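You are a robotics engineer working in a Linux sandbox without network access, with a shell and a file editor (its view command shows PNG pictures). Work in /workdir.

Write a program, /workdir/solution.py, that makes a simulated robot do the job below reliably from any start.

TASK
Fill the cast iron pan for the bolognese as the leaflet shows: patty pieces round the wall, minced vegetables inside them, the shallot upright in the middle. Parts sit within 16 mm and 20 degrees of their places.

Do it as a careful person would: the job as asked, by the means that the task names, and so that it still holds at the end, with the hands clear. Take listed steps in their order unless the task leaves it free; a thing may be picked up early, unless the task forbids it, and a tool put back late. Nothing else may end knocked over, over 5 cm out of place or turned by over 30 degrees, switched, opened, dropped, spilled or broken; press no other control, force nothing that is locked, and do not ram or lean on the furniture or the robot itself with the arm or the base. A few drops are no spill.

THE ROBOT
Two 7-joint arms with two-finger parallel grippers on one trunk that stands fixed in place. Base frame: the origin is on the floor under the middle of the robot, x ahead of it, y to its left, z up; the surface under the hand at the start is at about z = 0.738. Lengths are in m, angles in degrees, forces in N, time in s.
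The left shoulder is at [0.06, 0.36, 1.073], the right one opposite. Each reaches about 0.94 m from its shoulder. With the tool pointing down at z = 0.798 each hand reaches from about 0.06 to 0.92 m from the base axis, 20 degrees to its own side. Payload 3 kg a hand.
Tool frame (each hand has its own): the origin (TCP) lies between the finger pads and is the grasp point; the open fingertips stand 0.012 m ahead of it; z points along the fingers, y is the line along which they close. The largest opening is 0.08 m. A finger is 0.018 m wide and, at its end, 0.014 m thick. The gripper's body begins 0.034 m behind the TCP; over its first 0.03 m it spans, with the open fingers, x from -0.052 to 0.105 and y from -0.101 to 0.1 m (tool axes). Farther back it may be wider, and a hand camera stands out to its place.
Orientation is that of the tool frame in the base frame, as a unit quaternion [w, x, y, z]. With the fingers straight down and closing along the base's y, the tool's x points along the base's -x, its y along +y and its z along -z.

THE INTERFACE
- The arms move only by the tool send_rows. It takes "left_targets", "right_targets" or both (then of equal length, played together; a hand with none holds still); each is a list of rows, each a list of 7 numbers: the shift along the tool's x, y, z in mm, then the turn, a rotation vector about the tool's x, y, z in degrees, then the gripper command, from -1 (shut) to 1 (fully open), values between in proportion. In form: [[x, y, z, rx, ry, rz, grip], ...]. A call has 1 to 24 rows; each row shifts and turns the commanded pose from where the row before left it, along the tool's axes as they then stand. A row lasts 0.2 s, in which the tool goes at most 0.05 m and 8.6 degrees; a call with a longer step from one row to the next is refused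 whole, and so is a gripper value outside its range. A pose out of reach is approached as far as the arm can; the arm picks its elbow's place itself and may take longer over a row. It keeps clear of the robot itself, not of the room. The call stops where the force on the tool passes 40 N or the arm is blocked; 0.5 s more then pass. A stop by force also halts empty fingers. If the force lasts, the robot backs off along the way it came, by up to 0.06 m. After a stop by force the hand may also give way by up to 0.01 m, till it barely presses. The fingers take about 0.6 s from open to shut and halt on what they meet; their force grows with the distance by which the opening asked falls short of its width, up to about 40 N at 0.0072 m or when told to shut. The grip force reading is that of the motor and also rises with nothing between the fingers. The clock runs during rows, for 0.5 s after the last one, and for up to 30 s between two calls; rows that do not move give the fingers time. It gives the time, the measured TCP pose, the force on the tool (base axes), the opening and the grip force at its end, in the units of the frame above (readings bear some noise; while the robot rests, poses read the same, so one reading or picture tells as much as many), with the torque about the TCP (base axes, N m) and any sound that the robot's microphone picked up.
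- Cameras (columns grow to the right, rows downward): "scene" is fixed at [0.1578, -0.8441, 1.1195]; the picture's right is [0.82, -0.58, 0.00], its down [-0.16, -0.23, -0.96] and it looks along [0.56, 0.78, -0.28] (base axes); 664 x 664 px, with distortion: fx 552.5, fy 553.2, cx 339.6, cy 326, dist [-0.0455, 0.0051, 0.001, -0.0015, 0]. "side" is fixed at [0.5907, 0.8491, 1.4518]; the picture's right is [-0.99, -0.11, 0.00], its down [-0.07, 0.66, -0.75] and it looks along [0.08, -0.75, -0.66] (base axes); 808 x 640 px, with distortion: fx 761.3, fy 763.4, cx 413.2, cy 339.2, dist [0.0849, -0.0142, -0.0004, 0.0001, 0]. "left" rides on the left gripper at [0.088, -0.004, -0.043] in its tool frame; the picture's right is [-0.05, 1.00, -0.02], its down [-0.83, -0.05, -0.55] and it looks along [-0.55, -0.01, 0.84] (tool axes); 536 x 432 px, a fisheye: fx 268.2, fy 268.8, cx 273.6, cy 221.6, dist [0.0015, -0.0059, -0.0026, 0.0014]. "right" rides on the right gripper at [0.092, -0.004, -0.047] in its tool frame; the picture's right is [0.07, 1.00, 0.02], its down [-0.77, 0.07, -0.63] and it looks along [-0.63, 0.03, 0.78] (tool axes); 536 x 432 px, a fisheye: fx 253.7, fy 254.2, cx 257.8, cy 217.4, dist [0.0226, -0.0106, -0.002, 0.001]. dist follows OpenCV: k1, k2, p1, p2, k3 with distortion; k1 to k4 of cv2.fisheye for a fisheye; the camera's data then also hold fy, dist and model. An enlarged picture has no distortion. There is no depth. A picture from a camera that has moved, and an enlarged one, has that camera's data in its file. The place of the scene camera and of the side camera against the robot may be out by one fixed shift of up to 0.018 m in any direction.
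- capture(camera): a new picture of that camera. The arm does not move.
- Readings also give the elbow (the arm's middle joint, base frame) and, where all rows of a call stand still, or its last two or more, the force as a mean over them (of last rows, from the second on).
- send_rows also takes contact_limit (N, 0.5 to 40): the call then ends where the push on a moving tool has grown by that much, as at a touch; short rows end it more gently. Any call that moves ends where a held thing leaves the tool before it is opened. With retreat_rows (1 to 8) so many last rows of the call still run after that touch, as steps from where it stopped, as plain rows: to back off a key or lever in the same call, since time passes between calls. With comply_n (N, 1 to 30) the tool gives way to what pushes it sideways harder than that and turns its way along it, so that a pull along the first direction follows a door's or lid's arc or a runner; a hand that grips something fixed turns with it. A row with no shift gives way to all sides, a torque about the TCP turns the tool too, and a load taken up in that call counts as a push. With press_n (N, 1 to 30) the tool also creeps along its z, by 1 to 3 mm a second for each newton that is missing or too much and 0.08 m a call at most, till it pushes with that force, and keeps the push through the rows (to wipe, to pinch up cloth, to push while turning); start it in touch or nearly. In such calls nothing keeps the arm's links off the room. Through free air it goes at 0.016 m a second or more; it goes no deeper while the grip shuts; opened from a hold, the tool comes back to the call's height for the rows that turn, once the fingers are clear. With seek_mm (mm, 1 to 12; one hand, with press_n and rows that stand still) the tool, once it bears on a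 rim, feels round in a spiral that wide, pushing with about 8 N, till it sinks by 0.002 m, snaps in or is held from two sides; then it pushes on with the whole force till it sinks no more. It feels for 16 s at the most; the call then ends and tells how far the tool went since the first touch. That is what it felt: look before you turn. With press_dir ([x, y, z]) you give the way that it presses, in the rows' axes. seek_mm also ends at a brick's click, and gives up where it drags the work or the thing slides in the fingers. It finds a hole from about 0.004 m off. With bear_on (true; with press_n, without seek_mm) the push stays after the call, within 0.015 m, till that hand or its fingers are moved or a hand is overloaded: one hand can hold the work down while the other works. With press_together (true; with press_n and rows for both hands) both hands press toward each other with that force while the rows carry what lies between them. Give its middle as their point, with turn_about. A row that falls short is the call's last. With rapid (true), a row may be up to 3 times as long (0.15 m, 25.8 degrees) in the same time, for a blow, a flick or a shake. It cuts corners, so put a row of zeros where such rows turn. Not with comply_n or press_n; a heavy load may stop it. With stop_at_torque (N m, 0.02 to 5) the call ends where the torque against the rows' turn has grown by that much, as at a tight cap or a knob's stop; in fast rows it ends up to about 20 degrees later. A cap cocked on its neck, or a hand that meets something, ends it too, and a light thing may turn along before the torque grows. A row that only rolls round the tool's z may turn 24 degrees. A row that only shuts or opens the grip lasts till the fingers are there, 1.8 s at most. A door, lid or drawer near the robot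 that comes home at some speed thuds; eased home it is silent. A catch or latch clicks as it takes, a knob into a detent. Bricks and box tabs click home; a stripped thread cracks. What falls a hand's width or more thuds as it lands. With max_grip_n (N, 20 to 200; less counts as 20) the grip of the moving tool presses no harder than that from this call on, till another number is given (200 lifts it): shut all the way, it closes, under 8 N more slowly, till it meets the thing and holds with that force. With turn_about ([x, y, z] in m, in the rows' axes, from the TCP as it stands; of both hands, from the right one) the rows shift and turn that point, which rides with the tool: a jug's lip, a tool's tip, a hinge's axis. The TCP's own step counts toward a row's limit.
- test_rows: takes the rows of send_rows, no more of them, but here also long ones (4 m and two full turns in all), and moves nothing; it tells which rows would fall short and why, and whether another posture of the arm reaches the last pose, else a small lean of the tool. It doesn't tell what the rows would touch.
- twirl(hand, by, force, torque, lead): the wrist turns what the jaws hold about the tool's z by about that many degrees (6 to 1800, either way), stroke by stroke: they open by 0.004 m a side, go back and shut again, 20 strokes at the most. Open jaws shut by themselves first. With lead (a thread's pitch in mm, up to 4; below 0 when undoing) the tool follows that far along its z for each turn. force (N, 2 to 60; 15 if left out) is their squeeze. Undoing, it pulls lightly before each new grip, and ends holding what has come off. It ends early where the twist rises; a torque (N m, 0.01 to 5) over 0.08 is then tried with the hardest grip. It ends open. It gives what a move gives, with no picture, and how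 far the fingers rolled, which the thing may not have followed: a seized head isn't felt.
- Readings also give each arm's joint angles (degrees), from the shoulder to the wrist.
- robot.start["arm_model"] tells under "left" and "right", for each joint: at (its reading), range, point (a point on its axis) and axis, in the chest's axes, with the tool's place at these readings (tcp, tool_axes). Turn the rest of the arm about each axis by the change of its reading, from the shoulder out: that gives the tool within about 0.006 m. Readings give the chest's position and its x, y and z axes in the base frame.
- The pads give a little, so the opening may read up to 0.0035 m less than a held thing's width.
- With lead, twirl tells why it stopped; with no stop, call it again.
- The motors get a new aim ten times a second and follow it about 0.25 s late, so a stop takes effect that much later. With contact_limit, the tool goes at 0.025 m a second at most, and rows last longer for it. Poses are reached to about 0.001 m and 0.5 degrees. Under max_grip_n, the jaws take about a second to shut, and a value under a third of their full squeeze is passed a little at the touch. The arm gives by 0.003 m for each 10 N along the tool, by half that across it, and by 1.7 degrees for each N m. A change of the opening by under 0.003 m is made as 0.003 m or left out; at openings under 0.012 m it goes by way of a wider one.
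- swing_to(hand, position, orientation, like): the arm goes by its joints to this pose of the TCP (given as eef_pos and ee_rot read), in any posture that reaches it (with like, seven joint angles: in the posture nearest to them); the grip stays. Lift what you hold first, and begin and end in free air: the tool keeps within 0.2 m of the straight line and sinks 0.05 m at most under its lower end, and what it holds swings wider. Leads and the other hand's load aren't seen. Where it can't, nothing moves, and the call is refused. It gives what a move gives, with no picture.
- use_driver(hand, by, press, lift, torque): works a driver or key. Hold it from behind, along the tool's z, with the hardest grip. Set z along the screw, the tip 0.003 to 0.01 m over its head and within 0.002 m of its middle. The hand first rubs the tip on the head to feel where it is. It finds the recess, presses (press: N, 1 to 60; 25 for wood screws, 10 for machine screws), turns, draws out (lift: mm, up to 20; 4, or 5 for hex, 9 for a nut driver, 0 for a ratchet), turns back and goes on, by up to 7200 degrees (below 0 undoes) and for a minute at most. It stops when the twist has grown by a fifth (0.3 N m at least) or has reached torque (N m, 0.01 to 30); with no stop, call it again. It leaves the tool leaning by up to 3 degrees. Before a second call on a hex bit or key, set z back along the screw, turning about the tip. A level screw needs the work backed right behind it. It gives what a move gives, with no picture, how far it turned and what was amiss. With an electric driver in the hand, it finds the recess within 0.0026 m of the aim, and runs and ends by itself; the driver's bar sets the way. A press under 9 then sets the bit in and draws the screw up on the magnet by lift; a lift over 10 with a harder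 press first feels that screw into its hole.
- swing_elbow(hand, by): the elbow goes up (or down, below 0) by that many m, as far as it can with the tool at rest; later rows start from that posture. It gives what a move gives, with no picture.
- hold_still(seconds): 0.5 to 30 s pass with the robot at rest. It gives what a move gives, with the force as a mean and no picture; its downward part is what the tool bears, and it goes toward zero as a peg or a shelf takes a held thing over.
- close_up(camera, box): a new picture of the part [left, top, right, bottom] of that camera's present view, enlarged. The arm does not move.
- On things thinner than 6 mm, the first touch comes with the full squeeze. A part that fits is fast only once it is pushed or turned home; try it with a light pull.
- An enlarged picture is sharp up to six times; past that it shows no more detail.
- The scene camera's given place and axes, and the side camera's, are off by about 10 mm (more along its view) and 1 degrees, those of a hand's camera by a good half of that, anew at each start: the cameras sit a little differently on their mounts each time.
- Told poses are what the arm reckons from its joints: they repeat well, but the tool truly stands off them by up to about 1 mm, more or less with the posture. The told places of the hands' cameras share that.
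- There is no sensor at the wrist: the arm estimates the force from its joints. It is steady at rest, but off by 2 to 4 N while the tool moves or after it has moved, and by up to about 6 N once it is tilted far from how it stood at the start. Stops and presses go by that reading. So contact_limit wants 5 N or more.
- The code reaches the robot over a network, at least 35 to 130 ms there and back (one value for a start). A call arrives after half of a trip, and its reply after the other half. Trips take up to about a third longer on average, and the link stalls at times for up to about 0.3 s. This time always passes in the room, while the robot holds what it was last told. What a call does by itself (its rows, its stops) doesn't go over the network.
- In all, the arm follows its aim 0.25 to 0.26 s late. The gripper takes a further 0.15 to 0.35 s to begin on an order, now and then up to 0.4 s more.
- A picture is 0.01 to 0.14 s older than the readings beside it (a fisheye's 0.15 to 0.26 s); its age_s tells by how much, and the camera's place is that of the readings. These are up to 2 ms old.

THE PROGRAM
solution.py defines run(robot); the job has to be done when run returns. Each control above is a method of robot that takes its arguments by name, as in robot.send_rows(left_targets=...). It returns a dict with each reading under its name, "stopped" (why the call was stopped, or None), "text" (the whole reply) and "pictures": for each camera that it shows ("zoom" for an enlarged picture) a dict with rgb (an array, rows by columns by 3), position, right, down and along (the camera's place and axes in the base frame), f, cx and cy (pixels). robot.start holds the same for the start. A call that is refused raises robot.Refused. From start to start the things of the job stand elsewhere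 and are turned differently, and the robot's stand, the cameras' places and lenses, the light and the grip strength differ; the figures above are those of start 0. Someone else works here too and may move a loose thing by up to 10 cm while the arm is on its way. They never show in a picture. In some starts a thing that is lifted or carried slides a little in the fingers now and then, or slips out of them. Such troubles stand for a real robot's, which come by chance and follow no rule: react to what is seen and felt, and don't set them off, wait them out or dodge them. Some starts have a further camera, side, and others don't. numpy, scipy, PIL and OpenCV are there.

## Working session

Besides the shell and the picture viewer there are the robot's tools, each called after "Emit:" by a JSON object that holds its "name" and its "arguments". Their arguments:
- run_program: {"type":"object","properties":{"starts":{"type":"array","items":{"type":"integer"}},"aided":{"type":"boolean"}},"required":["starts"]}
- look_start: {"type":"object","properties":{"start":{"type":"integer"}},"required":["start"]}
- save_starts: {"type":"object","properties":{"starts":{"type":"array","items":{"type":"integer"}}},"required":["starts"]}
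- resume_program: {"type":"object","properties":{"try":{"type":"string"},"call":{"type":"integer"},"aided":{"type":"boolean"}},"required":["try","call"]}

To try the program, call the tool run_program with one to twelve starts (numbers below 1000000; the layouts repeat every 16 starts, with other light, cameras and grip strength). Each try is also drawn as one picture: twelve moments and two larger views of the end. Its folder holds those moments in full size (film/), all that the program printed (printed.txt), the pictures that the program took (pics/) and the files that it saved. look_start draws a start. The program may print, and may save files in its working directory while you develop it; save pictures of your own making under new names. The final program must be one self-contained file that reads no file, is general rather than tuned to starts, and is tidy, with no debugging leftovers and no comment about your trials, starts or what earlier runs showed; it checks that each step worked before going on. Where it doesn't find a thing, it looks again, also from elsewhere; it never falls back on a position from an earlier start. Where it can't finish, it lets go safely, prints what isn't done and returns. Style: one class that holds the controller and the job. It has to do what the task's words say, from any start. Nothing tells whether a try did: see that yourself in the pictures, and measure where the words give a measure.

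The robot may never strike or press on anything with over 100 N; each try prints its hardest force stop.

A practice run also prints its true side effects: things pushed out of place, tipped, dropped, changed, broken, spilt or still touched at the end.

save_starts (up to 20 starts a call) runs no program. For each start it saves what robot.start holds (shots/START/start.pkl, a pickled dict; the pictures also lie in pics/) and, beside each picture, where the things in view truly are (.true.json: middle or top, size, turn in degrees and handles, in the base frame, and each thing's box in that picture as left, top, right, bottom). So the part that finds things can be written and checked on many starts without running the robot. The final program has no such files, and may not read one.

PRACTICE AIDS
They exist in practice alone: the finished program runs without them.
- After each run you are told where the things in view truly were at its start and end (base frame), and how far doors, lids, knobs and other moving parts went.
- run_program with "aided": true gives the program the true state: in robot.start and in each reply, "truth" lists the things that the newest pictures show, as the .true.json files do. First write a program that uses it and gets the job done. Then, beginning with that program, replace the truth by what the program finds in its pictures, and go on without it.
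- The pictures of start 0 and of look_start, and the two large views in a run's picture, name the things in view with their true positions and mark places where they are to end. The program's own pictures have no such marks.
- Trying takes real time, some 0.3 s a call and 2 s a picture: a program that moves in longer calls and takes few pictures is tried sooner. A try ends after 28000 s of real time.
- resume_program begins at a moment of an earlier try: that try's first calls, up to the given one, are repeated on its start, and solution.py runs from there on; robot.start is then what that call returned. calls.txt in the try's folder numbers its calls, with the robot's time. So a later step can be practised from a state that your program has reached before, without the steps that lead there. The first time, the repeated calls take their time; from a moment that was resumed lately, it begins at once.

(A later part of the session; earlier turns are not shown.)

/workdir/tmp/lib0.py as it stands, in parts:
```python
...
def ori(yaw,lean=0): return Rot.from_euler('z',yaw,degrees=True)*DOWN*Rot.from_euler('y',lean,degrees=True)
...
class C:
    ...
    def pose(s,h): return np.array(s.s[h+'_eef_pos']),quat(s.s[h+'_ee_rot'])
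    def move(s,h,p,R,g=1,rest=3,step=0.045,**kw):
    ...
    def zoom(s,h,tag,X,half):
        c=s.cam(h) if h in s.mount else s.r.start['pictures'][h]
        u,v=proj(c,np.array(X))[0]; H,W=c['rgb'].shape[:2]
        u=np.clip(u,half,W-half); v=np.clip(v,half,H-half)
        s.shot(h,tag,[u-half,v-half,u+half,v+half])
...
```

Emit:
{"name": "run_program", "arguments": {"starts": [32,16], "aided": true}}

```text
start 32: the program ran to its end; ended at 402 s after 223 calls; force stops 1, the hardest at 65 N; side effects: patty broken; patty broken; patty broken; patty broken; patty broken; patty broken; picture: runs/009_start32/film.png
truly, at the start (base frame, m): cast iron pan middle [0.706, 0.001, 0.768], turned -88.0 degrees; patty piece middle [0.676, -0.286, 0.76], turned 136.0 degrees; patty piece middle [0.632, 0.413, 0.755], turned -105.0 degrees; patty piece middle [0.55, -0.251, 0.76], turned -131.0 degrees; patty piece middle [0.641, 0.331, 0.76], turned 45.0 degrees; patty piece middle [0.822, -0.355, 0.76], turned 151.0 degrees; patty piece middle [0.624, 0.263, 0.76], turned -9.0 degrees; patty piece middle [0.783, -0.475, 0.75], turned -161.0 degrees; patty piece middle [0.739, 0.45, 0.76], turned 69.0 degrees; patty piece middle [0.682, -0.412, 0.76], turned -92.0 degrees; patty piece middle [0.731, 0.291, 0.76], turned -134.0 degrees; minced carrot portion middle [0.684, -0.232, 0.759], turned -32.0 degrees; minced celery portion middle [0.915, 0.314, 0.759], turned -111.0 degrees; minced onion portion middle [0.607, -0.419, 0.759], turned -65.0 degrees; minced carrot portion middle [0.923, 0.416, 0.754], turned 1.0 degrees; minced celery portion middle [0.838, 0.167, 0.753], turned 89.0 degrees
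truly, at the end (base frame, m): cast iron pan middle [0.706, 0.001, 0.768], turned -88.0 degrees; patty piece middle [0.676, -0.286, 0.76], turned 136.0 degrees; patty piece middle [0.632, 0.413, 0.755], turned -105.0 degrees; patty piece middle [0.55, -0.251, 0.76], turned -131.0 degrees; patty piece middle [0.641, 0.331, 0.76], turned 46.0 degrees; patty piece middle [0.822, -0.355, 0.76], turned 151.0 degrees; patty piece middle [0.624, 0.263, 0.76], turned -9.0 degrees; patty piece middle [0.782, -0.475, 0.75], turned -165.0 degrees; patty piece middle [0.739, 0.449, 0.76], turned 75.0 degrees; patty piece middle [0.682, -0.412, 0.76], turned -92.0 degrees; patty piece middle [0.731, 0.291, 0.76], turned -134.0 degrees; minced carrot portion middle [0.683, -0.231, 0.759], turned -25.0 degrees; minced celery portion middle [0.915, 0.314, 0.759], turned -111.0 degrees; minced onion portion middle [0.606, -0.418, 0.759], turned -72.0 degrees; minced carrot portion middle [0.923, 0.416, 0.754], turned 0.0 degrees; minced celery portion middle [0.838, 0.167, 0.753], turned 89.0 degrees
right [ 0.783 -0.475  0.759] [0.7815, -0.4751, 0.7615] stopped in row 3 (right hand): the force on the tool passed its limit at 65 N (the readings are from after the stop); the commanded pose is now the measured one

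start 16: the program ran to its end; ended at 369 s after 213 calls; force stops 1, the hardest at 68 N; side effects: patty broken; portion carrot broken; picture: runs/009_start16/film.png
truly, at the start (base frame, m): cast iron pan middle [0.706, 0.001, 0.768], turned -88.0 degrees; patty piece middle [0.676, -0.286, 0.76], turned 136.0 degrees; patty piece middle [0.632, 0.413, 0.755], turned -105.0 degrees; patty piece middle [0.55, -0.251, 0.76], turned -131.0 degrees; patty piece middle [0.641, 0.331, 0.76], turned 45.0 degrees; patty piece middle [0.822, -0.355, 0.76], turned 151.0 degrees; patty piece middle [0.624, 0.263, 0.76], turned -9.0 degrees; patty piece middle [0.783, -0.475, 0.75], turned -161.0 degrees; patty piece middle [0.739, 0.45, 0.76], turned 69.0 degrees; patty piece middle [0.682, -0.412, 0.76], turned -92.0 degrees; patty piece middle [0.731, 0.291, 0.76], turned -134.0 degrees; minced carrot portion middle [0.684, -0.232, 0.759], turned -32.0 degrees; minced celery portion middle [0.915, 0.314, 0.759], turned -111.0 degrees; minced onion portion middle [0.607, -0.419, 0.759], turned -65.0 degrees; minced carrot portion middle [0.923, 0.416, 0.754], turned 1.0 degrees; minced celery portion middle [0.838, 0.167, 0.753], turned 89.0 degrees
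truly, at the end (base frame, m): cast iron pan middle [0.706, 0.001, 0.768], turned -88.0 degrees; patty piece middle [0.676, -0.286, 0.76], turned 136.0 degrees; patty piece middle [0.632, 0.413, 0.755], turned -105.0 degrees; patty piece middle [0.55, -0.251, 0.76], turned -132.0 degrees; patty piece middle [0.64, 0.331, 0.76], turned 46.0 degrees; patty piece middle [0.822, -0.355, 0.76], turned 151.0 degrees; patty piece middle [0.624, 0.263, 0.76], turned -9.0 degrees; patty piece middle [0.783, -0.475, 0.75], turned -160.0 degrees; patty piece middle [0.739, 0.451, 0.76], turned 76.0 degrees; patty piece middle [0.682, -0.412, 0.76], turned -92.0 degrees; patty piece middle [0.731, 0.291, 0.76], turned -134.0 degrees; minced carrot portion middle [0.683, -0.232, 0.759], turned -30.0 degrees; minced celery portion middle [0.915, 0.314, 0.759], turned -111.0 degrees; minced onion portion middle [0.61, -0.419, 0.759], turned -76.0 degrees; minced carrot portion middle [0.923, 0.416, 0.754], turned 1.0 degrees; minced celery portion middle [0.838, 0.167, 0.753], turned 89.0 degrees
right [ 0.783 -0.475  0.759] [0.7824, -0.4748, 0.7603] stopped in row 3 (right hand): the force on the tool passed its limit at 68 N (the readings are from after the stop); the commanded pose is now the measured one
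```

```bash
cd /workdir; for d in $(ls -d runs/* | tail -2); do echo $d; cat $d/log.txt; done
```

```text
runs/009_start16
58.9/59.9 58.7/59.9 58.6/59.9 58.5/59.9 58.3/59.9 58.1/57.1
['stopped', 'text', 'taken', 'truth', 'pictures']
patty piece 43.6/+0.4/0.0N 43.2/+0.8/0.0N 42.8/+0.3/0.1N 42.4/+1.6/0.0N 42.0/+1.1/0.1N 41.6/+0.4/0.1N 41.2/+0.8/0.1N 40.8/+1.5/0.1N 40.4/+1.3/1.0N 40.0/-0.0/3.4N 39.6/+1.3/1.6N 39.2/+1.4/0.1N 38.8/+1.5/1.4N 38.4/+1.4/2.1N 38.0/+1.8/2.2N 37.6/+1.6/3.5N 37.2/+2.0/3.3N 36.8/-0.1/1.2N [0.043, 0.043, 0.024]
patty piece 43.6/+0.1/0.0N 43.2/+0.5/0.2N 42.8/+0.9/0.1N 42.4/+0.2/0.0N 42.0/+1.7/0.1N 41.6/+1.0/0.2N 41.2/+0.8/0.6N 40.8/+2.9/0.0N 40.4/+1.3/1.3N 40.0/+1.4/1.9N 39.6/+1.6/2.6N 39.2/+1.4/4.0N 38.8/+2.1/3.8N 38.4/+1.9/4.3N 38.0/+1.5/4.5N 37.6/+1.9/3.6N 37.2/+2.3/4.2N 36.8/+1.6/2.3N [0.043, 0.043, 0.024]
patty piece 43.6/+0.1/0.0N 43.2/+0.5/0.1N 42.8/+0.9/0.1N 42.4/+0.2/0.1N 42.0/+1.7/0.1N 41.6/+1.0/0.0N 41.2/+0.8/1.2N 40.8/+0.9/1.6N 40.4/+1.0/2.0N 40.0/+1.2/2.9N 39.6/+1.6/3.1N 39.2/+1.7/4.2N 38.8/+2.1/2.7N 38.4/+2.2/5.0N 38.0/+2.3/5.5N 37.6/+2.2/6.8N 37.2/+2.6/6.9N 36.8/+3.0/7.9N [0.043, 0.043, 0.024]
patty piece 43.6/+0.4/0.0N 43.2/+1.6/0.0N 42.8/-0.0/0.1N 42.4/+0.4/0.0N 42.0/+0.8/0.2N 41.6/+0.4/0.1N 41.2/+1.6/0.0N 40.8/+0.4/0.9N 40.4/+1.0/0.6N 40.0/+1.2/2.0N 39.6/+1.3/2.0N 39.2/-1.4/19.5N [0.043, 0.043, 0.024]
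patty piece 43.6/+0.4/0.2N 43.2/+0.8/0.0N 42.8/+0.3/0.1N 42.4/+1.6/0.1N 42.0/+1.1/0.1N 41.6/+0.7/0.7N 41.2/+1.1/0.1N 40.8/+0.9/1.4N 40.4/+1.0/2.0N 40.0/+1.2/1.9N 39.6/-2.9/15.1N [0.043, 0.043, 0.024]
patty piece 43.6/+0.4/0.1N 43.2/+0.8/0.1N 42.8/+0.3/0.0N 42.4/+1.6/0.0N 42.0/+1.1/0.1N 41.6/+0.4/0.0N 41.2/+0.8/0.1N 40.8/+0.6/1.0N 40.4/+1.3/1.0N 40.0/+1.2/1.4N 39.6/+0.7/4.8N 39.2/+1.7/2.2N 38.8/+1.8/2.0N 38.4/+1.6/3.4N 38.0/+1.8/4.6N 37.6/+2.2/4.2N 37.2/+2.6/5.4N 36.8/+2.7/6.8N [0.043, 0.043, 0.024]
minced carrot 32.6/+0.2/0.1N 32.2/+1.7/0.2N 31.8/+0.4/0.2N 31.4/+0.8/0.0N 31.0/+0.4/1.0N 30.6/+1.0/0.0N 30.2/+1.7/0.1N 29.8/+0.4/1.1N 29.4/+1.1/0.7N 29.0/+0.1/1.6N 28.6/+0.8/1.7N 28.2/+1.5/2.8N 27.8/+0.8/3.4N 27.4/+1.2/2.0N 27.0/+0.7/2.7N 26.6/+1.1/3.9N 26.2/+1.2/3.6N 25.8/-3.4/14.0N [0.032, 0.032, 0.022]
minced onion  32.6/+0.4/0.0N 32.2/+0.8/0.1N 31.8/+0.1/0.0N 31.4/+1.6/0.0N 31.0/+2.9/0.0N 30.6/+0.5/0.3N 30.2/+1.2/0.9N 29.8/-0.4/2.3N 29.4/+1.1/0.4N 29.0/+1.2/0.1N 28.6/+1.6/0.2N 28.2/+1.2/0.5N 27.8/-0.4/2.1N 27.4/+1.2/0.1N 27.0/+1.0/0.9N 26.6/+0.8/1.6N 26.2/+1.0/1.6N 25.8/+1.1/1.7N [0.032, 0.032, 0.022]
patty piece time: 366.1
ow: [0.2367, -0.38, 1.3471]
chest position: [0.0001, 0.0001, 1.073]
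chest axes: [[1.0, 0.0, 0.0], [0.0, 1.0, 0.0], [0.0, 0.0, 1.0]]
stops so far: 1, the hardest at 68 N
fingers rolled: -6.0
strokes: 1(None, 0.054, 0.0, 5.2000000000000455) [0.043, 0.043, 0.024]
runs/009_start32
58.9/59.9 58.7/59.9 58.6/59.9 58.5/59.9 58.3/59.9 58.1/57.0
['stopped', 'text', 'taken', 'truth', 'pictures']
patty piece 43.6/+0.4/0.1N 43.2/+0.8/0.1N 42.8/+0.1/0.1N 42.4/+1.6/0.1N 42.0/+0.9/0.0N 41.6/+0.5/0.0N 41.2/+0.9/0.0N 40.8/+0.5/1.1N 40.4/+1.2/1.4N 40.0/+0.8/1.0N 39.6/+0.9/2.6N 39.2/+1.0/3.3N 38.8/+1.2/3.0N 38.4/+1.0/5.7N 38.0/+1.7/3.7N 37.6/+2.1/4.4N 37.2/-3.7/18.4N [0.043, 0.043, 0.024]
patty piece 43.6/+0.4/0.1N 43.2/+0.8/0.1N 42.8/+0.1/0.1N 42.4/+1.6/0.0N 42.0/+0.9/0.0N 41.6/+0.2/0.4N 41.2/+1.7/0.0N 40.8/+0.5/1.6N 40.4/+1.2/1.0N 40.0/+0.2/4.6N 39.6/+0.6/5.0N 39.2/+1.6/2.8N 38.8/+1.7/3.5N 38.4/+1.8/4.5N 38.0/+2.2/5.4N 37.6/-4.4/15.8N [0.043, 0.043, 0.024]
patty piece 43.6/+0.4/0.0N 43.2/+1.6/0.0N 42.8/+0.1/0.0N 42.4/+0.5/0.1N 42.0/+0.9/0.0N 41.6/+0.5/1.0N 41.2/+0.9/0.1N 40.8/+0.8/1.5N 40.4/+0.6/2.3N 40.0/+0.8/2.9N 39.6/+0.9/2.8N 39.2/+1.3/3.1N 38.8/+1.7/4.2N 38.4/+1.0/0.0N 38.0/+0.3/0.1N 37.6/+0.7/0.0N 37.2/+0.3/0.9N 36.8/+1.0/0.6N [0.043, 0.043, 0.024]
patty piece 43.6/+0.1/0.2N 43.2/+1.6/0.0N 42.8/+0.9/0.0N 42.4/+0.5/0.1N 42.0/+0.9/0.1N 41.6/+0.2/0.0N 41.2/+1.7/0.1N 40.8/+1.0/0.0N 40.4/+0.6/1.1N 40.0/+1.3/1.1N 39.6/+0.1/3.7N 39.2/+1.0/2.0N 38.8/+1.2/3.0N 38.4/+0.8/4.0N 38.0/+1.2/4.2N 37.6/+1.0/5.5N 37.2/+1.7/5.2N 36.8/+1.8/5.0N [0.043, 0.043, 0.024]
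patty piece 43.6/+0.4/0.0N 43.2/+0.8/0.0N 42.8/+0.1/0.0N 42.4/+0.5/0.1N 42.0/+0.9/0.1N 41.6/+0.5/0.5N 41.2/+0.9/0.5N 40.8/+0.8/1.7N 40.4/+0.6/2.2N 40.0/+1.3/1.7N 39.6/+1.2/2.9N 39.2/+1.3/2.8N 38.8/+1.7/3.6N 38.4/+1.8/3.8N 38.0/+2.0/4.7N 37.6/+1.3/0.1N 37.2/+1.7/0.1N 36.8/+1.0/0.7N [0.043, 0.043, 0.024]
patty piece 43.6/+0.4/0.1N 43.2/+0.8/0.1N 42.8/+0.1/0.0N 42.4/+0.5/0.0N 42.0/+0.9/0.0N 41.6/+0.2/0.1N 41.2/+0.9/0.0N 40.8/+0.5/0.7N 40.4/+0.9/0.7N 40.0/+0.8/1.8N 39.6/+0.6/2.6N 39.2/+2.6/0.1N 38.8/+1.7/2.4N 38.4/+1.3/4.0N 38.0/+1.2/4.8N 37.6/+1.6/5.0N 37.2/+2.2/5.1N 36.8/-4.1/17.5N [0.043, 0.043, 0.024]
minced carrot 32.6/+0.1/0.0N 32.2/+1.6/0.3N 31.8/+0.9/0.1N 31.4/+0.2/0.0N 31.0/+1.7/0.0N 30.6/+0.2/0.6N 30.2/+1.7/0.0N 29.8/+2.9/0.0N 29.4/+1.1/0.0N 29.0/+1.5/0.2N 28.6/+3.0/0.1N 28.2/+1.5/0.1N 27.8/+1.1/0.7N 27.4/+0.7/1.3N 27.0/+0.8/3.0N 26.6/+0.4/2.1N 26.2/+0.5/2.3N 25.8/+1.5/2.0N [0.032, 0.032, 0.022]
minced onion  32.6/+0.3/0.0N 32.2/+0.7/0.2N 31.8/+0.3/0.0N 31.4/+1.5/0.0N 31.0/+3.0/0.1N 30.6/+1.5/0.1N 30.2/+1.1/0.8N 29.8/+0.7/0.9N 29.4/+3.0/0.1N 29.0/+1.5/1.4N 28.6/-0.0/2.6N 28.2/+0.2/2.5N 27.8/+0.6/2.5N 27.4/+1.5/0.7N 27.0/+0.3/2.1N 26.6/+1.2/1.5N 26.2/+0.8/2.0N 25.8/+0.1/3.2N [0.032, 0.032, 0.022]
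patty piece time: 398.6
ow: [0.2369, -0.377, 1.347]
chest position: [0.0001, 0.0001, 1.073]
chest axes: [[1.0, 0.0, 0.0], [0.0, 1.0, 0.0], [0.0, 0.0, 1.0]]
stops so far: 1, the hardest at 65 N
fingers rolled: -6.0
strokes: 1(None, 0.0473, 0.0, 5.5) [0.043, 0.043, 0.024]
```

```bash
cd /workdir; cat tmp/lib0.py > solution.py; cat >> solution.py <<'E'
def run(robot):
    c=C(robot); rec=[]
    def setw(h,w,quick=False):
        c.s=robot.send_rows(**{h+'_targets':[[0,0,0,0,0,0.2*(-1)**len(rec) if quick else 0,w/0.04-1]] if not quick else [[0,0,0.3*(-1)**len(rec),0,0,0,w/0.04-1]]})
        return c.s[h+'_gripper_width'],c.s[h+'_finger_force']
    def pic(h):
        c.zoom(h,'f',c.pose(h)[0],120); return c.log.pop()['pic']['rgb'][120:330,:,1].copy()
    def test(h,i,R,trials):
        for k in range(2):
            t=robot.hold_still(seconds=0.5)['truth'][i]; p=np.array(t['centre'])+[0,0,0.009]; size=t['size'][0]
            if k==0: c.move(h,p+[0,0,0.1],R)
            c.move(h,p+[0,0,0.035],R,g=(size+0.014)/0.04-1)
        c.move(h,p,R,g=(size+0.014)/0.04-1,step=0.01)
        setw(h,0.043)
        for w,st in trials:
            a0=setw(h,(w+st+4)/1000); a0=setw(h,(w+st)/1000); ref=pic(h); t0=c.s['time']
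            a=setw(h,w/1000,True); t1=c.s['time']
            fr=[pic(h) for k in range(14)]
            c.s=robot.hold_still(seconds=0.5)
            rec.append(dict(w=w,st=st,a0=a0,a=a,t=(t0,t1,c.s['time']),ref=ref,fr=fr,end=(c.s[h+'_gripper_width'],c.s[h+'_finger_force'])))
        setw(h,size+0.014)
        c.move(h,p+[0,0,0.1],R,g=(size+0.014)/0.04-1)
    test('right',9,ori(0),[(46,5)]+[(w,5) for w in (42,41.5,41,40.5,40,39.5,39)])
    test('right',5,ori(0),[(w,3.2) for w in (42,41.5,41,40.5,40,39.5,39)])
    pickle.dump(rec,open('rec.pkl','wb'))
E
cat > tmp/rec.py <<'E'
import pickle,sys,cv2,numpy as np
for d in sys.argv[1:]:
    print(d)
    rec=pickle.load(open(d+'/rec.pkl','rb'))
    def gap(im,row):
        p=im[row-6:row+7].astype(float).mean(0); out=[]
        for q in (p,p[::-1]):
            g=np.diff(cv2.GaussianBlur(q[None],(0,0),1.0)[0])[:268]; k=np.argmin(g); out.append(k+0.5*(g[k-1]-g[k+1])/(g[k-1]-2*g[k]+g[k+1]))
        return 536-sum(out)
    r=rec[0]; row=int(np.argmax([(r['ref'][k-8:k+8]<0.35*np.median(r['ref'][:30])).all(0).sum() for k in range(10,110)]))+10
    sc=(r['a0'][0]-r['end'][0])*1000/(gap(r['ref'],row)-gap(r['fr'][-1],row)); g0=gap(r['fr'][-1],row)-r['end'][0]*1000/sc
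    for r in rec:
        print('%.1f<-%.1f'%(r['w'],(gap(r['ref'],row)-g0)*sc),'%.1fs %.1f/%.1fN |'%(r['t'][1]-r['t'][0],r['a'][0]*1000,r['a'][1]),' '.join('%.1f'%((gap(f,row)-g0)*sc) for f in r['fr']),'| %.1fs %.1f/%.1fN'%(r['t'][2]-r['t'][1],r['end'][0]*1000,r['end'][1]))
E
```

```text
(no output)
```

Emit:
{"name": "run_program", "arguments": {"starts": [32,16], "aided": true}}

```text
start 32: the program ran to its end; ended at 109 s after 303 calls; force stops 0; side effects: patty broken; patty broken; picture: runs/010_start32/film.png
truly, at the start (base frame, m): cast iron pan middle [0.706, 0.001, 0.768], turned -88.0 degrees; patty piece middle [0.676, -0.286, 0.76], turned 136.0 degrees; patty piece middle [0.632, 0.413, 0.755], turned -105.0 degrees; patty piece middle [0.55, -0.251, 0.76], turned -131.0 degrees; patty piece middle [0.641, 0.331, 0.76], turned 45.0 degrees; patty piece middle [0.822, -0.355, 0.76], turned 151.0 degrees; patty piece middle [0.624, 0.263, 0.76], turned -9.0 degrees; patty piece middle [0.783, -0.475, 0.75], turned -161.0 degrees; patty piece middle [0.739, 0.45, 0.76], turned 69.0 degrees; patty piece middle [0.682, -0.412, 0.76], turned -92.0 degrees; patty piece middle [0.731, 0.291, 0.76], turned -134.0 degrees; minced carrot portion middle [0.684, -0.232, 0.759], turned -32.0 degrees; minced celery portion middle [0.915, 0.314, 0.759], turned -111.0 degrees; minced onion portion middle [0.607, -0.419, 0.759], turned -65.0 degrees; minced carrot portion middle [0.923, 0.416, 0.754], turned 1.0 degrees; minced celery portion middle [0.838, 0.167, 0.753], turned 89.0 degrees
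truly, at the end (base frame, m): cast iron pan middle [0.706, 0.001, 0.768], turned -88.0 degrees; patty piece middle [0.676, -0.286, 0.76], turned 136.0 degrees; patty piece middle [0.632, 0.413, 0.755], turned -105.0 degrees; patty piece middle [0.55, -0.251, 0.76], turned -131.0 degrees; patty piece middle [0.641, 0.331, 0.76], turned 45.0 degrees; patty piece middle [0.822, -0.355, 0.76], turned 151.0 degrees; patty piece middle [0.624, 0.263, 0.76], turned -9.0 degrees; patty piece middle [0.783, -0.475, 0.75], turned -161.0 degrees; patty piece middle [0.739, 0.45, 0.76], turned 69.0 degrees; patty piece middle [0.682, -0.412, 0.76], turned -92.0 degrees; patty piece middle [0.731, 0.291, 0.76], turned -134.0 degrees; minced carrot portion middle [0.684, -0.232, 0.759], turned -32.0 degrees; minced celery portion middle [0.915, 0.314, 0.759], turned -111.0 degrees; minced onion portion middle [0.607, -0.419, 0.759], turned -65.0 degrees; minced carrot portion middle [0.923, 0.416, 0.754], turned 1.0 degrees; minced celery portion middle [0.838, 0.167, 0.753], turned 89.0 degrees

start 16: the program ran to its end; ended at 108 s after 303 calls; force stops 0; side effects: patty broken; picture: runs/010_start16/film.png
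truly, at the start (base frame, m): cast iron pan middle [0.706, 0.001, 0.768], turned -88.0 degrees; patty piece middle [0.676, -0.286, 0.76], turned 136.0 degrees; patty piece middle [0.632, 0.413, 0.755], turned -105.0 degrees; patty piece middle [0.55, -0.251, 0.76], turned -131.0 degrees; patty piece middle [0.641, 0.331, 0.76], turned 45.0 degrees; patty piece middle [0.822, -0.355, 0.76], turned 151.0 degrees; patty piece middle [0.624, 0.263, 0.76], turned -9.0 degrees; patty piece middle [0.783, -0.475, 0.75], turned -161.0 degrees; patty piece middle [0.739, 0.45, 0.76], turned 69.0 degrees; patty piece middle [0.682, -0.412, 0.76], turned -92.0 degrees; patty piece middle [0.731, 0.291, 0.76], turned -134.0 degrees; minced carrot portion middle [0.684, -0.232, 0.759], turned -32.0 degrees; minced celery portion middle [0.915, 0.314, 0.759], turned -111.0 degrees; minced onion portion middle [0.607, -0.419, 0.759], turned -65.0 degrees; minced carrot portion middle [0.923, 0.416, 0.754], turned 1.0 degrees; minced celery portion middle [0.838, 0.167, 0.753], turned 89.0 degrees
truly, at the end (base frame, m): cast iron pan middle [0.706, 0.001, 0.768], turned -88.0 degrees; patty piece middle [0.676, -0.286, 0.76], turned 136.0 degrees; patty piece middle [0.632, 0.413, 0.755], turned -105.0 degrees; patty piece middle [0.55, -0.251, 0.76], turned -131.0 degrees; patty piece middle [0.641, 0.331, 0.76], turned 45.0 degrees; patty piece middle [0.822, -0.355, 0.76], turned 151.0 degrees; patty piece middle [0.624, 0.263, 0.76], turned -9.0 degrees; patty piece middle [0.783, -0.475, 0.75], turned -161.0 degrees; patty piece middle [0.739, 0.45, 0.76], turned 69.0 degrees; patty piece middle [0.682, -0.412, 0.76], turned -92.0 degrees; patty piece middle [0.731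, 0.291, 0.76], turned -134.0 degrees; minced carrot portion middle [0.684, -0.232, 0.759], turned -32.0 degrees; minced celery portion middle [0.915, 0.314, 0.759], turned -111.0 degrees; minced onion portion middle [0.607, -0.419, 0.759], turned -65.0 degrees; minced carrot portion middle [0.923, 0.416, 0.754], turned 1.0 degrees; minced celery portion middle [0.838, 0.167, 0.753], turned 89.0 degrees
```

```bash
cd /workdir; python3 tmp/rec.py $(ls -d runs/* | tail -2)
```

```text
runs/010_start16
46.0<-51.0 1.0s 45.9/0.1N | 45.9 45.8 45.9 46.0 45.9 45.8 45.9 46.0 45.9 45.7 45.8 45.8 45.9 45.9 | 2.0s 45.9/0.1N
42.0<-46.9 1.0s 42.3/0.4N | 42.0 42.2 42.1 42.0 41.9 42.2 42.1 41.9 42.0 42.0 42.0 42.1 41.9 42.1 | 1.9s 42.3/0.5N
41.5<-45.9 1.0s 41.7/1.7N | 41.4 41.4 41.4 41.4 41.5 41.5 41.3 41.5 41.5 41.6 41.5 41.6 41.5 41.5 | 1.9s 41.7/1.7N
41.0<-45.6 1.0s 41.4/2.3N | 41.1 41.2 41.2 41.3 41.2 41.1 41.1 41.1 41.2 41.3 41.1 41.1 41.1 41.2 | 1.9s 41.4/1.8N
40.5<-45.4 1.0s 41.2/2.3N | 41.0 41.0 41.1 41.1 41.1 41.1 41.1 41.0 41.1 41.0 41.0 41.0 41.0 41.0 | 1.9s 41.2/2.7N
40.0<-45.3 1.0s 40.6/4.7N | 40.2 40.3 40.4 40.4 40.5 40.5 40.4 40.4 40.4 40.4 40.5 40.3 40.4 40.4 | 2.0s 40.6/4.5N
39.5<-44.3 1.2s 40.6/4.8N | 40.3 40.3 40.3 40.3 40.2 40.3 40.4 40.3 40.3 40.4 40.3 40.5 40.5 40.4 | 2.0s 40.6/5.1N
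39.0<-43.3 1.2s 40.3/5.3N | 40.2 40.1 40.2 40.2 40.0 40.0 40.1 40.2 40.2 40.2 40.2 40.1 40.2 40.2 | 2.0s 40.3/5.4N
42.0<-44.9 1.4s 42.3/0.6N | 42.0 42.3 42.1 42.1 42.2 42.2 42.2 42.2 42.3 42.1 42.2 42.0 42.1 42.1 | 1.9s 42.3/0.8N
41.5<-44.1 1.4s 41.7/1.5N | 41.6 41.8 41.8 41.6 41.6 41.5 41.7 41.7 41.7 41.7 41.6 41.7 41.7 41.8 | 1.9s 41.7/1.7N
41.0<-43.8 1.3s 41.4/1.6N | 43.2 43.3 41.4 43.7 41.4 41.6 43.1 43.5 43.3 43.3 41.4 43.4 41.6 41.5 | 2.0s 41.4/1.5N
40.5<-43.5 1.3s 41.2/2.3N | 41.5 41.0 41.1 41.3 41.3 41.1 41.4 43.8 41.5 41.0 41.3 41.1 41.2 41.0 | 2.0s 41.2/2.8N
40.0<-43.3 1.3s 40.6/3.8N | 40.4 40.5 40.5 40.5 40.5 40.5 40.5 40.4 40.5 40.6 40.6 40.6 40.5 40.5 | 2.0s 40.6/4.0N
39.5<-42.8 1.5s 37.0/19.1N | 38.4 37.4 36.5 36.0 35.6 35.2 35.0 35.0 34.8 34.7 39.0 39.2 39.1 39.2 | 2.0s 39.5/0.0N
39.0<-42.3 1.3s 39.5/0.1N | 39.2 39.1 39.3 39.3 39.0 39.1 39.2 39.2 39.2 39.1 39.2 39.1 39.2 39.2 | 1.9s 39.5/0.1N
runs/010_start32
46.0<-51.0 1.0s 45.9/0.0N | 47.1 46.9 47.1 47.1 47.1 47.1 47.1 47.1 47.1 47.1 47.1 47.1 47.1 45.9 | 2.1s 45.9/0.1N
42.0<-46.9 1.0s 42.1/0.1N | 46.3 46.3 46.3 46.5 46.5 46.5 46.5 46.5 46.3 46.3 46.5 46.3 46.3 46.4 | 2.0s 42.1/0.2N
41.5<-47.2 1.0s 41.6/1.8N | 46.5 46.6 46.6 46.5 46.6 46.6 46.5 46.6 46.5 46.6 46.4 46.6 46.5 46.6 | 2.0s 41.6/1.7N
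41.0<-47.3 1.2s 41.0/2.6N | 46.6 46.6 46.6 46.6 46.6 46.6 46.6 46.6 46.6 46.6 46.6 46.6 46.6 46.6 | 1.9s 41.0/2.2N
40.5<-47.3 1.0s 40.8/2.7N | 46.6 46.7 46.6 46.6 46.6 46.6 46.6 46.6 46.6 46.6 46.6 46.6 46.6 46.6 | 2.2s 40.8/2.6N
40.0<-47.5 1.2s 40.5/4.2N | 46.6 46.7 46.6 46.6 46.6 46.6 46.6 46.6 46.7 46.6 46.7 46.6 46.6 46.8 | 2.2s 40.5/3.6N
39.5<-46.0 1.0s 38.9/24.4N | 46.7 46.7 46.9 47.0 47.3 47.4 47.6 47.7 47.6 46.9 46.9 46.8 46.9 46.8 | 2.0s 39.2/0.2N
39.0<-48.2 1.0s 39.2/0.0N | 46.9 46.8 46.8 46.9 46.9 46.9 46.9 47.0 46.9 46.9 46.9 46.9 46.9 46.9 | 1.9s 39.2/0.0N
42.0<-51.1 1.4s 42.1/0.4N | 52.7 52.6 52.7 52.7 52.7 52.7 52.7 52.7 52.7 52.7 52.7 52.7 52.6 52.7 | 1.9s 42.1/0.6N
41.5<-52.6 1.3s 41.6/1.6N | 52.8 52.8 52.8 52.8 52.8 52.8 52.8 52.8 52.8 52.8 52.8 51.6 51.6 52.8 | 1.9s 41.6/1.2N
41.0<-51.1 1.3s 41.0/2.3N | 52.9 52.7 52.9 52.9 52.9 52.9 52.9 52.9 52.9 52.9 52.9 52.9 52.9 52.9 | 2.0s 41.0/1.5N
40.5<-52.5 1.5s 40.8/2.8N | 51.7 51.7 52.8 53.0 51.7 51.7 51.7 51.7 51.6 51.7 52.8 53.0 51.7 51.7 | 1.9s 40.8/3.0N
40.0<-51.5 1.3s 40.2/4.5N | 53.1 53.1 53.1 53.1 53.0 52.9 53.1 53.1 53.1 53.1 53.1 51.8 52.9 53.0 | 2.0s 40.2/4.9N
39.5<-51.5 1.1s 33.5/14.8N | 54.8 54.6 54.6 54.5 54.4 54.4 54.3 54.3 54.3 54.2 54.3 54.2 54.2 54.2 | 1.9s 39.7/0.0N
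39.0<-54.2 1.3s 38.9/0.1N | 54.1 54.1 54.1 54.2 54.2 54.2 54.1 54.1 54.1 54.1 54.1 54.2 54.1 54.2 | 2.0s 38.9/0.0N
```

```bash
cd /workdir; cat tmp/lib0.py > solution.py; cat >> solution.py <<'E'
def run(robot):
    c=C(robot); out=open('log.txt','w'); n=[0]
    def P(*a): print(*a,file=out,flush=True)
    def setw(h,w,quick=False):
        n[0]+=quick
        c.s=robot.send_rows(**{h+'_targets':[[0,0,0.3*(-1)**n[0]*quick,0,0,0,w/40-1]]})
        return c.s[h+'_gripper_width']*1000,c.s[h+'_finger_force']
    def test(h,i,R):
        for k in range(2):
            t=robot.hold_still(seconds=0.5)['truth'][i]; p=np.array(t['centre'])+[0,0,0.009]; size=t['size'][0]
            if k==0: c.move(h,p+[0,0,0.1],R)
            c.move(h,p+[0,0,0.035],R,g=(size+0.014)/0.04-1)
        c.move(h,p+R.apply([0.001,0.0015,0]),R,g=(size+0.014)/0.04-1,step=0.01)
        w=size*1000+1.5; log=[]
        while True:
            setw(h,w+4); a=setw(h,w,True); log.append('%.1f/%.1f'%(w,a[1]))
            if a[1]>0.8 or w<size*1000-6: break
            w-=0.6
        P(t['name'][:13],' '.join(log[-4:])); log=[]
        for name,st,q in (('q3.3',3.3,True),('q5',5,True),('q8',8,True),('z5',5,False)):
            log.append('| '+name)
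            for d in (0.3,0.6,0.9):
                setw(h,w-d+st); a=setw(h,w-d,q); log.append('%+.1f/%.1f'%(a[0]-w+d,a[1]))
                if q:
                    c.s=robot.hold_still(seconds=0.5)
                    if abs(c.s[h+'_finger_force']-a[1])>0.9: log.append('!%+.1f/%.1f'%(c.s[h+'_gripper_width']*1000-w+d,c.s[h+'_finger_force']))
        P('    ',' '.join(log))
        setw(h,size*1000+14)
        c.move(h,p+[0,0,0.1],R,g=(size+0.014)/0.04-1)
    for i in (3,5,6,10,13):
        h='left' if robot.start['truth'][i]['centre'][1]>0 else 'right'
        test(h,i,ori(0 if i not in(11,4,6) else (80 if h=='right' else -80)))
E
```

```text
(no output)
```

Emit:
{"name": "run_program", "arguments": {"starts": [32,16,48], "aided": true}}

```text
start 32: the program ran to its end; ended at 351 s after 291 calls; force stops 0; side effects: patty broken; patty broken; patty broken; patty broken; picture: runs/011_start32/film.png
truly, at the start (base frame, m): cast iron pan middle [0.706, 0.001, 0.768], turned -88.0 degrees; patty piece middle [0.676, -0.286, 0.76], turned 136.0 degrees; patty piece middle [0.632, 0.413, 0.755], turned -105.0 degrees; patty piece middle [0.55, -0.251, 0.76], turned -131.0 degrees; patty piece middle [0.641, 0.331, 0.76], turned 45.0 degrees; patty piece middle [0.822, -0.355, 0.76], turned 151.0 degrees; patty piece middle [0.624, 0.263, 0.76], turned -9.0 degrees; patty piece middle [0.783, -0.475, 0.75], turned -161.0 degrees; patty piece middle [0.739, 0.45, 0.76], turned 69.0 degrees; patty piece middle [0.682, -0.412, 0.76], turned -92.0 degrees; patty piece middle [0.731, 0.291, 0.76], turned -134.0 degrees; minced carrot portion middle [0.684, -0.232, 0.759], turned -32.0 degrees; minced celery portion middle [0.915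, 0.314, 0.759], turned -111.0 degrees; minced onion portion middle [0.607, -0.419, 0.759], turned -65.0 degrees; minced carrot portion middle [0.923, 0.416, 0.754], turned 1.0 degrees; minced celery portion middle [0.838, 0.167, 0.753], turned 89.0 degrees
truly, at the end (base frame, m): cast iron pan middle [0.706, 0.001, 0.768], turned -88.0 degrees; patty piece middle [0.676, -0.286, 0.76], turned 136.0 degrees; patty piece middle [0.632, 0.413, 0.755], turned -105.0 degrees; patty piece middle [0.55, -0.25, 0.76], turned -133.0 degrees; patty piece middle [0.641, 0.331, 0.76], turned 45.0 degrees; patty piece middle [0.822, -0.354, 0.76], turned 151.0 degrees; patty piece middle [0.626, 0.262, 0.76], turned -2.0 degrees; patty piece middle [0.783, -0.475, 0.75], turned -161.0 degrees; patty piece middle [0.739, 0.45, 0.76], turned 69.0 degrees; patty piece middle [0.682, -0.412, 0.76], turned -92.0 degrees; patty piece middle [0.731, 0.292, 0.76], turned -135.0 degrees; minced carrot portion middle [0.684, -0.232, 0.759], turned -32.0 degrees; minced celery portion middle [0.915, 0.314, 0.759], turned -111.0 degrees; minced onion portion middle [0.607, -0.417, 0.759], turned -68.0 degrees; minced carrot portion middle [0.923, 0.416, 0.754], turned 0.0 degrees; minced celery portion middle [0.838, 0.167, 0.753], turned 89.0 degrees

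start 16: the program ran to its end; ended at 350 s after 277 calls; force stops 0; side effects: patty broken; portion onion broken; picture: runs/011_start16/film.png
truly, at the start (base frame, m): cast iron pan middle [0.706, 0.001, 0.768], turned -88.0 degrees; patty piece middle [0.676, -0.286, 0.76], turned 136.0 degrees; patty piece middle [0.632, 0.413, 0.755], turned -105.0 degrees; patty piece middle [0.55, -0.251, 0.76], turned -131.0 degrees; patty piece middle [0.641, 0.331, 0.76], turned 45.0 degrees; patty piece middle [0.822, -0.355, 0.76], turned 151.0 degrees; patty piece middle [0.624, 0.263, 0.76], turned -9.0 degrees; patty piece middle [0.783, -0.475, 0.75], turned -161.0 degrees; patty piece middle [0.739, 0.45, 0.76], turned 69.0 degrees; patty piece middle [0.682, -0.412, 0.76], turned -92.0 degrees; patty piece middle [0.731, 0.291, 0.76], turned -134.0 degrees; minced carrot portion middle [0.684, -0.232, 0.759], turned -32.0 degrees; minced celery portion middle [0.915, 0.314, 0.759], turned -111.0 degrees; minced onion portion middle [0.607, -0.419, 0.759], turned -65.0 degrees; minced carrot portion middle [0.923, 0.416, 0.754], turned 1.0 degrees; minced celery portion middle [0.838, 0.167, 0.753], turned 89.0 degrees
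truly, at the end (base frame, m): cast iron pan middle [0.706, 0.001, 0.768], turned -88.0 degrees; patty piece middle [0.676, -0.286, 0.76], turned 136.0 degrees; patty piece middle [0.631, 0.413, 0.755], turned -105.0 degrees; patty piece middle [0.55, -0.249, 0.76], turned -133.0 degrees; patty piece middle [0.641, 0.331, 0.76], turned 45.0 degrees; patty piece middle [0.822, -0.354, 0.76], turned 150.0 degrees; patty piece middle [0.625, 0.264, 0.76], turned -8.0 degrees; patty piece middle [0.783, -0.475, 0.75], turned -161.0 degrees; patty piece middle [0.739, 0.45, 0.76], turned 69.0 degrees; patty piece middle [0.682, -0.412, 0.76], turned -92.0 degrees; patty piece middle [0.731, 0.293, 0.76], turned -135.0 degrees; minced carrot portion middle [0.684, -0.232, 0.759], turned -32.0 degrees; minced celery portion middle [0.915, 0.314, 0.759], turned -111.0 degrees; minced onion portion middle [0.607, -0.417, 0.759], turned -68.0 degrees; minced carrot portion middle [0.923, 0.416, 0.754], turned 0.0 degrees; minced celery portion middle [0.838, 0.167, 0.753], turned 89.0 degrees

start 48: the program ran to its end; ended at 340 s after 279 calls; force stops 0; side effects: patty broken; picture: runs/011_start48/film.png
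truly, at the start (base frame, m): cast iron pan middle [0.706, 0.001, 0.768], turned -88.0 degrees; patty piece middle [0.676, -0.286, 0.76], turned 136.0 degrees; patty piece middle [0.632, 0.413, 0.755], turned -105.0 degrees; patty piece middle [0.55, -0.251, 0.76], turned -131.0 degrees; patty piece middle [0.641, 0.331, 0.76], turned 45.0 degrees; patty piece middle [0.822, -0.355, 0.76], turned 151.0 degrees; patty piece middle [0.624, 0.263, 0.76], turned -9.0 degrees; patty piece middle [0.783, -0.475, 0.75], turned -161.0 degrees; patty piece middle [0.739, 0.45, 0.76], turned 69.0 degrees; patty piece middle [0.682, -0.412, 0.76], turned -92.0 degrees; patty piece middle [0.731, 0.291, 0.76], turned -134.0 degrees; minced carrot portion middle [0.684, -0.232, 0.759], turned -32.0 degrees; minced celery portion middle [0.915, 0.314, 0.759], turned -111.0 degrees; minced onion portion middle [0.607, -0.419, 0.759], turned -65.0 degrees; minced carrot portion middle [0.923, 0.416, 0.754], turned 1.0 degrees; minced celery portion middle [0.838, 0.167, 0.753], turned 89.0 degrees
truly, at the end (base frame, m): cast iron pan middle [0.706, 0.001, 0.768], turned -88.0 degrees; patty piece middle [0.676, -0.286, 0.76], turned 136.0 degrees; patty piece middle [0.631, 0.413, 0.755], turned -105.0 degrees; patty piece middle [0.55, -0.25, 0.76], turned -131.0 degrees; patty piece middle [0.641, 0.331, 0.76], turned 45.0 degrees; patty piece middle [0.822, -0.354, 0.76], turned 151.0 degrees; patty piece middle [0.625, 0.264, 0.76], turned -10.0 degrees; patty piece middle [0.783, -0.475, 0.75], turned -161.0 degrees; patty piece middle [0.739, 0.45, 0.76], turned 69.0 degrees; patty piece middle [0.682, -0.412, 0.76], turned -92.0 degrees; patty piece middle [0.731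, 0.292, 0.76], turned -135.0 degrees; minced carrot portion middle [0.684, -0.232, 0.759], turned -32.0 degrees; minced celery portion middle [0.915, 0.314, 0.759], turned -111.0 degrees; minced onion portion middle [0.606, -0.418, 0.759], turned -74.0 degrees; minced carrot portion middle [0.923, 0.416, 0.754], turned 0.0 degrees; minced celery portion middle [0.838, 0.167, 0.753], turned 89.0 degrees
```

```bash
cd /workdir; for d in $(ls -d runs/* | tail -3); do echo $d; cat $d/log.txt; done
```

```text
runs/011_start16
patty piece 42.7/0.0 42.1/0.1 41.5/0.8 40.9/1.3
     | q3.3 -4.2/16.5 !+0.0/0.1 +0.3/0.3 +0.0/0.7 | q5 +0.3/0.0 +0.0/1.3 -1.1/3.7 | q8 +0.3/0.0 +0.0/1.3 +0.6/0.6 | z5 +0.0/0.3 +0.3/0.0 +0.0/1.3
patty piece 43.3/0.0 42.7/0.1 42.1/0.7 41.5/1.6
     | q3.3 +0.2/1.7 +0.5/2.6 +0.6/2.8 | q5 -0.3/0.0 +0.0/0.0 +0.3/0.1 | q8 -0.3/0.1 +0.0/0.1 +0.3/0.0 | z5 -0.3/0.1 +0.0/0.0 +0.3/0.0
patty piece 42.7/0.0 42.1/0.0 41.5/0.0 40.9/4.3
     | q3.3 -3.6/17.1 !+0.0/0.4 +0.6/0.2 +0.3/1.3 | q5 +0.0/1.0 +0.6/0.0 +0.3/1.3 | q8 +0.0/1.2 +0.6/0.3 +0.3/1.3 | z5 +0.0/0.7 +0.3/0.4 +0.3/1.0
patty piece 42.1/0.2 41.5/0.0 40.9/0.5 40.3/1.8
     | q3.3 +0.6/2.4 +0.9/2.9 -3.3/18.3 !+0.1/0.1 | q5 +0.6/0.0 -0.2/0.0 +0.1/0.1 | q8 +0.6/0.0 -0.2/0.1 +0.1/0.0 | z5 +0.6/0.1 -0.2/0.0 +0.1/0.1
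minced onion  31.1/0.7 30.5/0.5 29.9/0.4 29.3/1.4
     | q3.3 +0.1/1.9 -4.9/12.8 !+0.7/0.7 -5.4/12.4 !+0.4/0.0 | q5 -0.2/1.3 +0.1/0.1 -0.1/0.6 | q8 +0.1/0.0 +0.4/0.1 -0.1/0.5 | z5 +0.4/0.0 -0.1/0.8 +0.4/0.4
runs/011_start32
patty piece 39.7/0.0 39.1/0.0 38.5/0.3 37.9/0.9
     | q3.3 -0.9/3.9 !-0.9/5.2 -5.7/18.5 !+0.2/0.0 -0.5/0.1 | q5 -0.1/0.1 +0.2/0.0 -0.5/0.0 | q8 -0.1/0.1 +0.2/0.1 -0.5/0.0 | z5 -0.1/0.0 +0.2/0.0 -0.5/0.0
patty piece 43.3/0.1 42.7/0.2 42.1/0.1 41.5/3.9
     | q3.3 -1.0/5.0 -6.3/13.3 !-0.4/0.0 -0.1/0.1 | q5 +0.4/0.1 -0.4/0.0 -0.1/0.0 | q8 +0.4/0.1 -0.4/0.0 -0.1/0.1 | z5 +0.4/0.0 -0.4/0.0 -0.1/0.2
patty piece 40.3/0.1 39.7/0.1 39.1/0.1 38.5/1.3
     | q3.3 -1.2/3.8 -1.2/4.4 -0.9/4.6 | q5 -0.1/1.9 -1.2/4.2 -0.9/4.7 | q8 -0.1/1.0 -1.2/4.8 -0.9/4.5 | z5 -0.1/1.1 -0.9/4.5 -0.9/4.7
patty piece 42.1/0.1 41.5/0.1 40.9/0.1 40.3/1.7
     | q3.3 -0.8/4.0 -5.9/15.9 !+0.0/0.0 +0.3/0.1 | q5 -0.3/0.0 +0.0/0.1 +0.3/0.1 | q8 -0.3/0.0 +0.0/0.1 +0.3/0.0 | z5 -0.3/0.1 +0.0/0.1 +0.3/0.0
minced onion  32.3/0.1 31.7/0.6 31.1/0.0 30.5/2.5
     | q3.3 -1.3/2.2 +0.1/0.8 -1.0/1.9 | q5 -0.2/1.2 -1.3/2.2 -1.0/1.8 | q8 -0.2/0.7 -1.3/2.3 -0.7/1.9 | z5 -0.2/1.3 -1.0/2.1 -1.2/2.1
runs/011_start48
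patty piece 43.3/0.1 42.7/0.1 42.1/0.0 41.5/1.2
     | q3.3 +0.4/0.2 +0.2/0.7 +0.1/1.6 | q5 -0.1/0.8 -2.6/15.5 !+0.2/0.1 +0.1/1.0 | q8 +0.6/0.0 +0.0/0.5 -2.5/16.2 !+0.1/0.1 | z5 -0.3/0.4 +0.2/0.5 +0.1/1.1
patty piece 41.5/0.1 40.9/0.1 40.3/0.2 39.7/15.6
     | q3.3 +0.0/0.0 +0.3/0.1 -0.1/0.9 | q5 +0.2/0.0 -0.2/0.8 +0.4/0.2 | q8 -0.2/0.4 +0.1/0.3 +0.4/0.1 | z5 -0.2/0.0 +0.1/0.1 +0.4/0.2
patty piece 42.7/0.0 42.1/0.1 41.5/0.0 40.9/3.2
     | q3.3 +0.1/1.2 +0.4/1.7 +0.7/2.1 | q5 -3.2/14.3 !+0.3/0.5 +0.4/1.2 +0.5/1.5 | q8 +0.3/0.9 +0.4/1.9 +0.5/1.9 | z5 +0.3/0.4 +0.4/1.6 +0.5/1.6
patty piece 42.1/0.0 41.5/0.3 40.9/0.0 40.3/1.4
     | q3.3 +0.5/1.8 +0.6/1.7 +0.6/2.5 | q5 -3.0/14.7 !+0.3/0.0 +0.1/1.3 +0.2/0.0 !+0.2/1.0 | q8 -0.2/1.1 +0.3/0.3 +0.2/1.4 | z5 -0.2/0.8 +0.3/0.5 +0.2/0.8
minced onion  31.7/0.1 31.1/0.5 30.5/0.4 29.9/1.4
     | q3.3 -5.0/10.3 !+0.3/1.0 +0.0/0.9 -5.2/10.6 !+0.3/0.3 | q5 +0.1/1.0 +0.4/0.3 +0.0/0.9 | q8 +0.3/0.1 +0.0/0.8 -1.5/1.7 | z5 +0.1/1.0 +0.4/0.1 +0.0/0.7
```

```bash
cd /workdir; cat tmp/lib0.py > solution.py; cat >> solution.py <<'E'
def run(robot):
    c=C(robot); rec=[]
    def setw(h,w):
        t=c.s['time']
        c.s=robot.send_rows(**{h+'_targets':[[0,0,0,0,0,0,round(w/40-1,6)]]})
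        return c.s[h+'_gripper_width']*1000,c.s[h+'_finger_force'],c.s['time']-t
    def pic(h):
        c.zoom(h,'f',c.pose(h)[0],120); return c.log.pop()['pic']['rgb'][120:330].copy()
    h='right'
    c.move(h,[0.45,-0.3,0.85],ori(0))
    for k in range(32):
        w=43-0.1*k; b=setw(h,w+5.37); a=setw(h,w); rec.append(('air',w,a,b,pic(h)))
    def test(h,i,R,ws):
        for k in range(2):
            t=robot.hold_still(seconds=0.5)['truth'][i]; p=np.array(t['centre'])+[0,0,0.009]; size=t['size'][0]
            if k==0: c.move(h,p+[0,0,0.1],R)
            c.move(h,p+[0,0,0.035],R,g=(size+0.014)/0.04-1)
        c.move(h,p,R,g=(size+0.014)/0.04-1,step=0.01)
        for w in ws:
            b=setw(h,w+5.37); a=setw(h,w); rec.append((i,w,a,b,None))
            if a[1]>9: break
        setw(h,size*1000+14)
        c.move(h,p+[0,0,0.1],R,g=(size+0.014)/0.04-1)
    test('right',9,ori(0),np.arange(43,39.5,-0.15))
    test('right',5,ori(0),list(np.arange(43,41.8,-0.15))+list(np.arange(40.0,41.9,0.15)))
    test('right',13,ori(0),list(np.arange(32,30.8,-0.15))+list(np.arange(28.0,30.9,0.15)))
    setw('right',0); print(c.s['right_finger_force'])
    pickle.dump(rec,open('rec.pkl','wb'))
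E
cat > tmp/rec.py <<'E'
import pickle,sys,cv2,numpy as np
ims=[]
for d in sys.argv[1:]:
    print(d)
    rec=pickle.load(open(d+'/rec.pkl','rb'))
    ims+= [rec[0][4],rec[31][4]]
    for key in ('air',9,5,13):
        print(key,' '.join('%.2f:%.1f/%.1f%s'%(r[1],r[2][0],r[2][1],'(%.1fs)'%r[2][2] if r[2][2]>1.45 else '') for r in rec if r[0]==key))
cv2.imwrite('tmp/a.png',np.vstack([np.hstack(ims[:2]),np.hstack(ims[2:])])[...,::-1])
E
```

```text
(no output)
```

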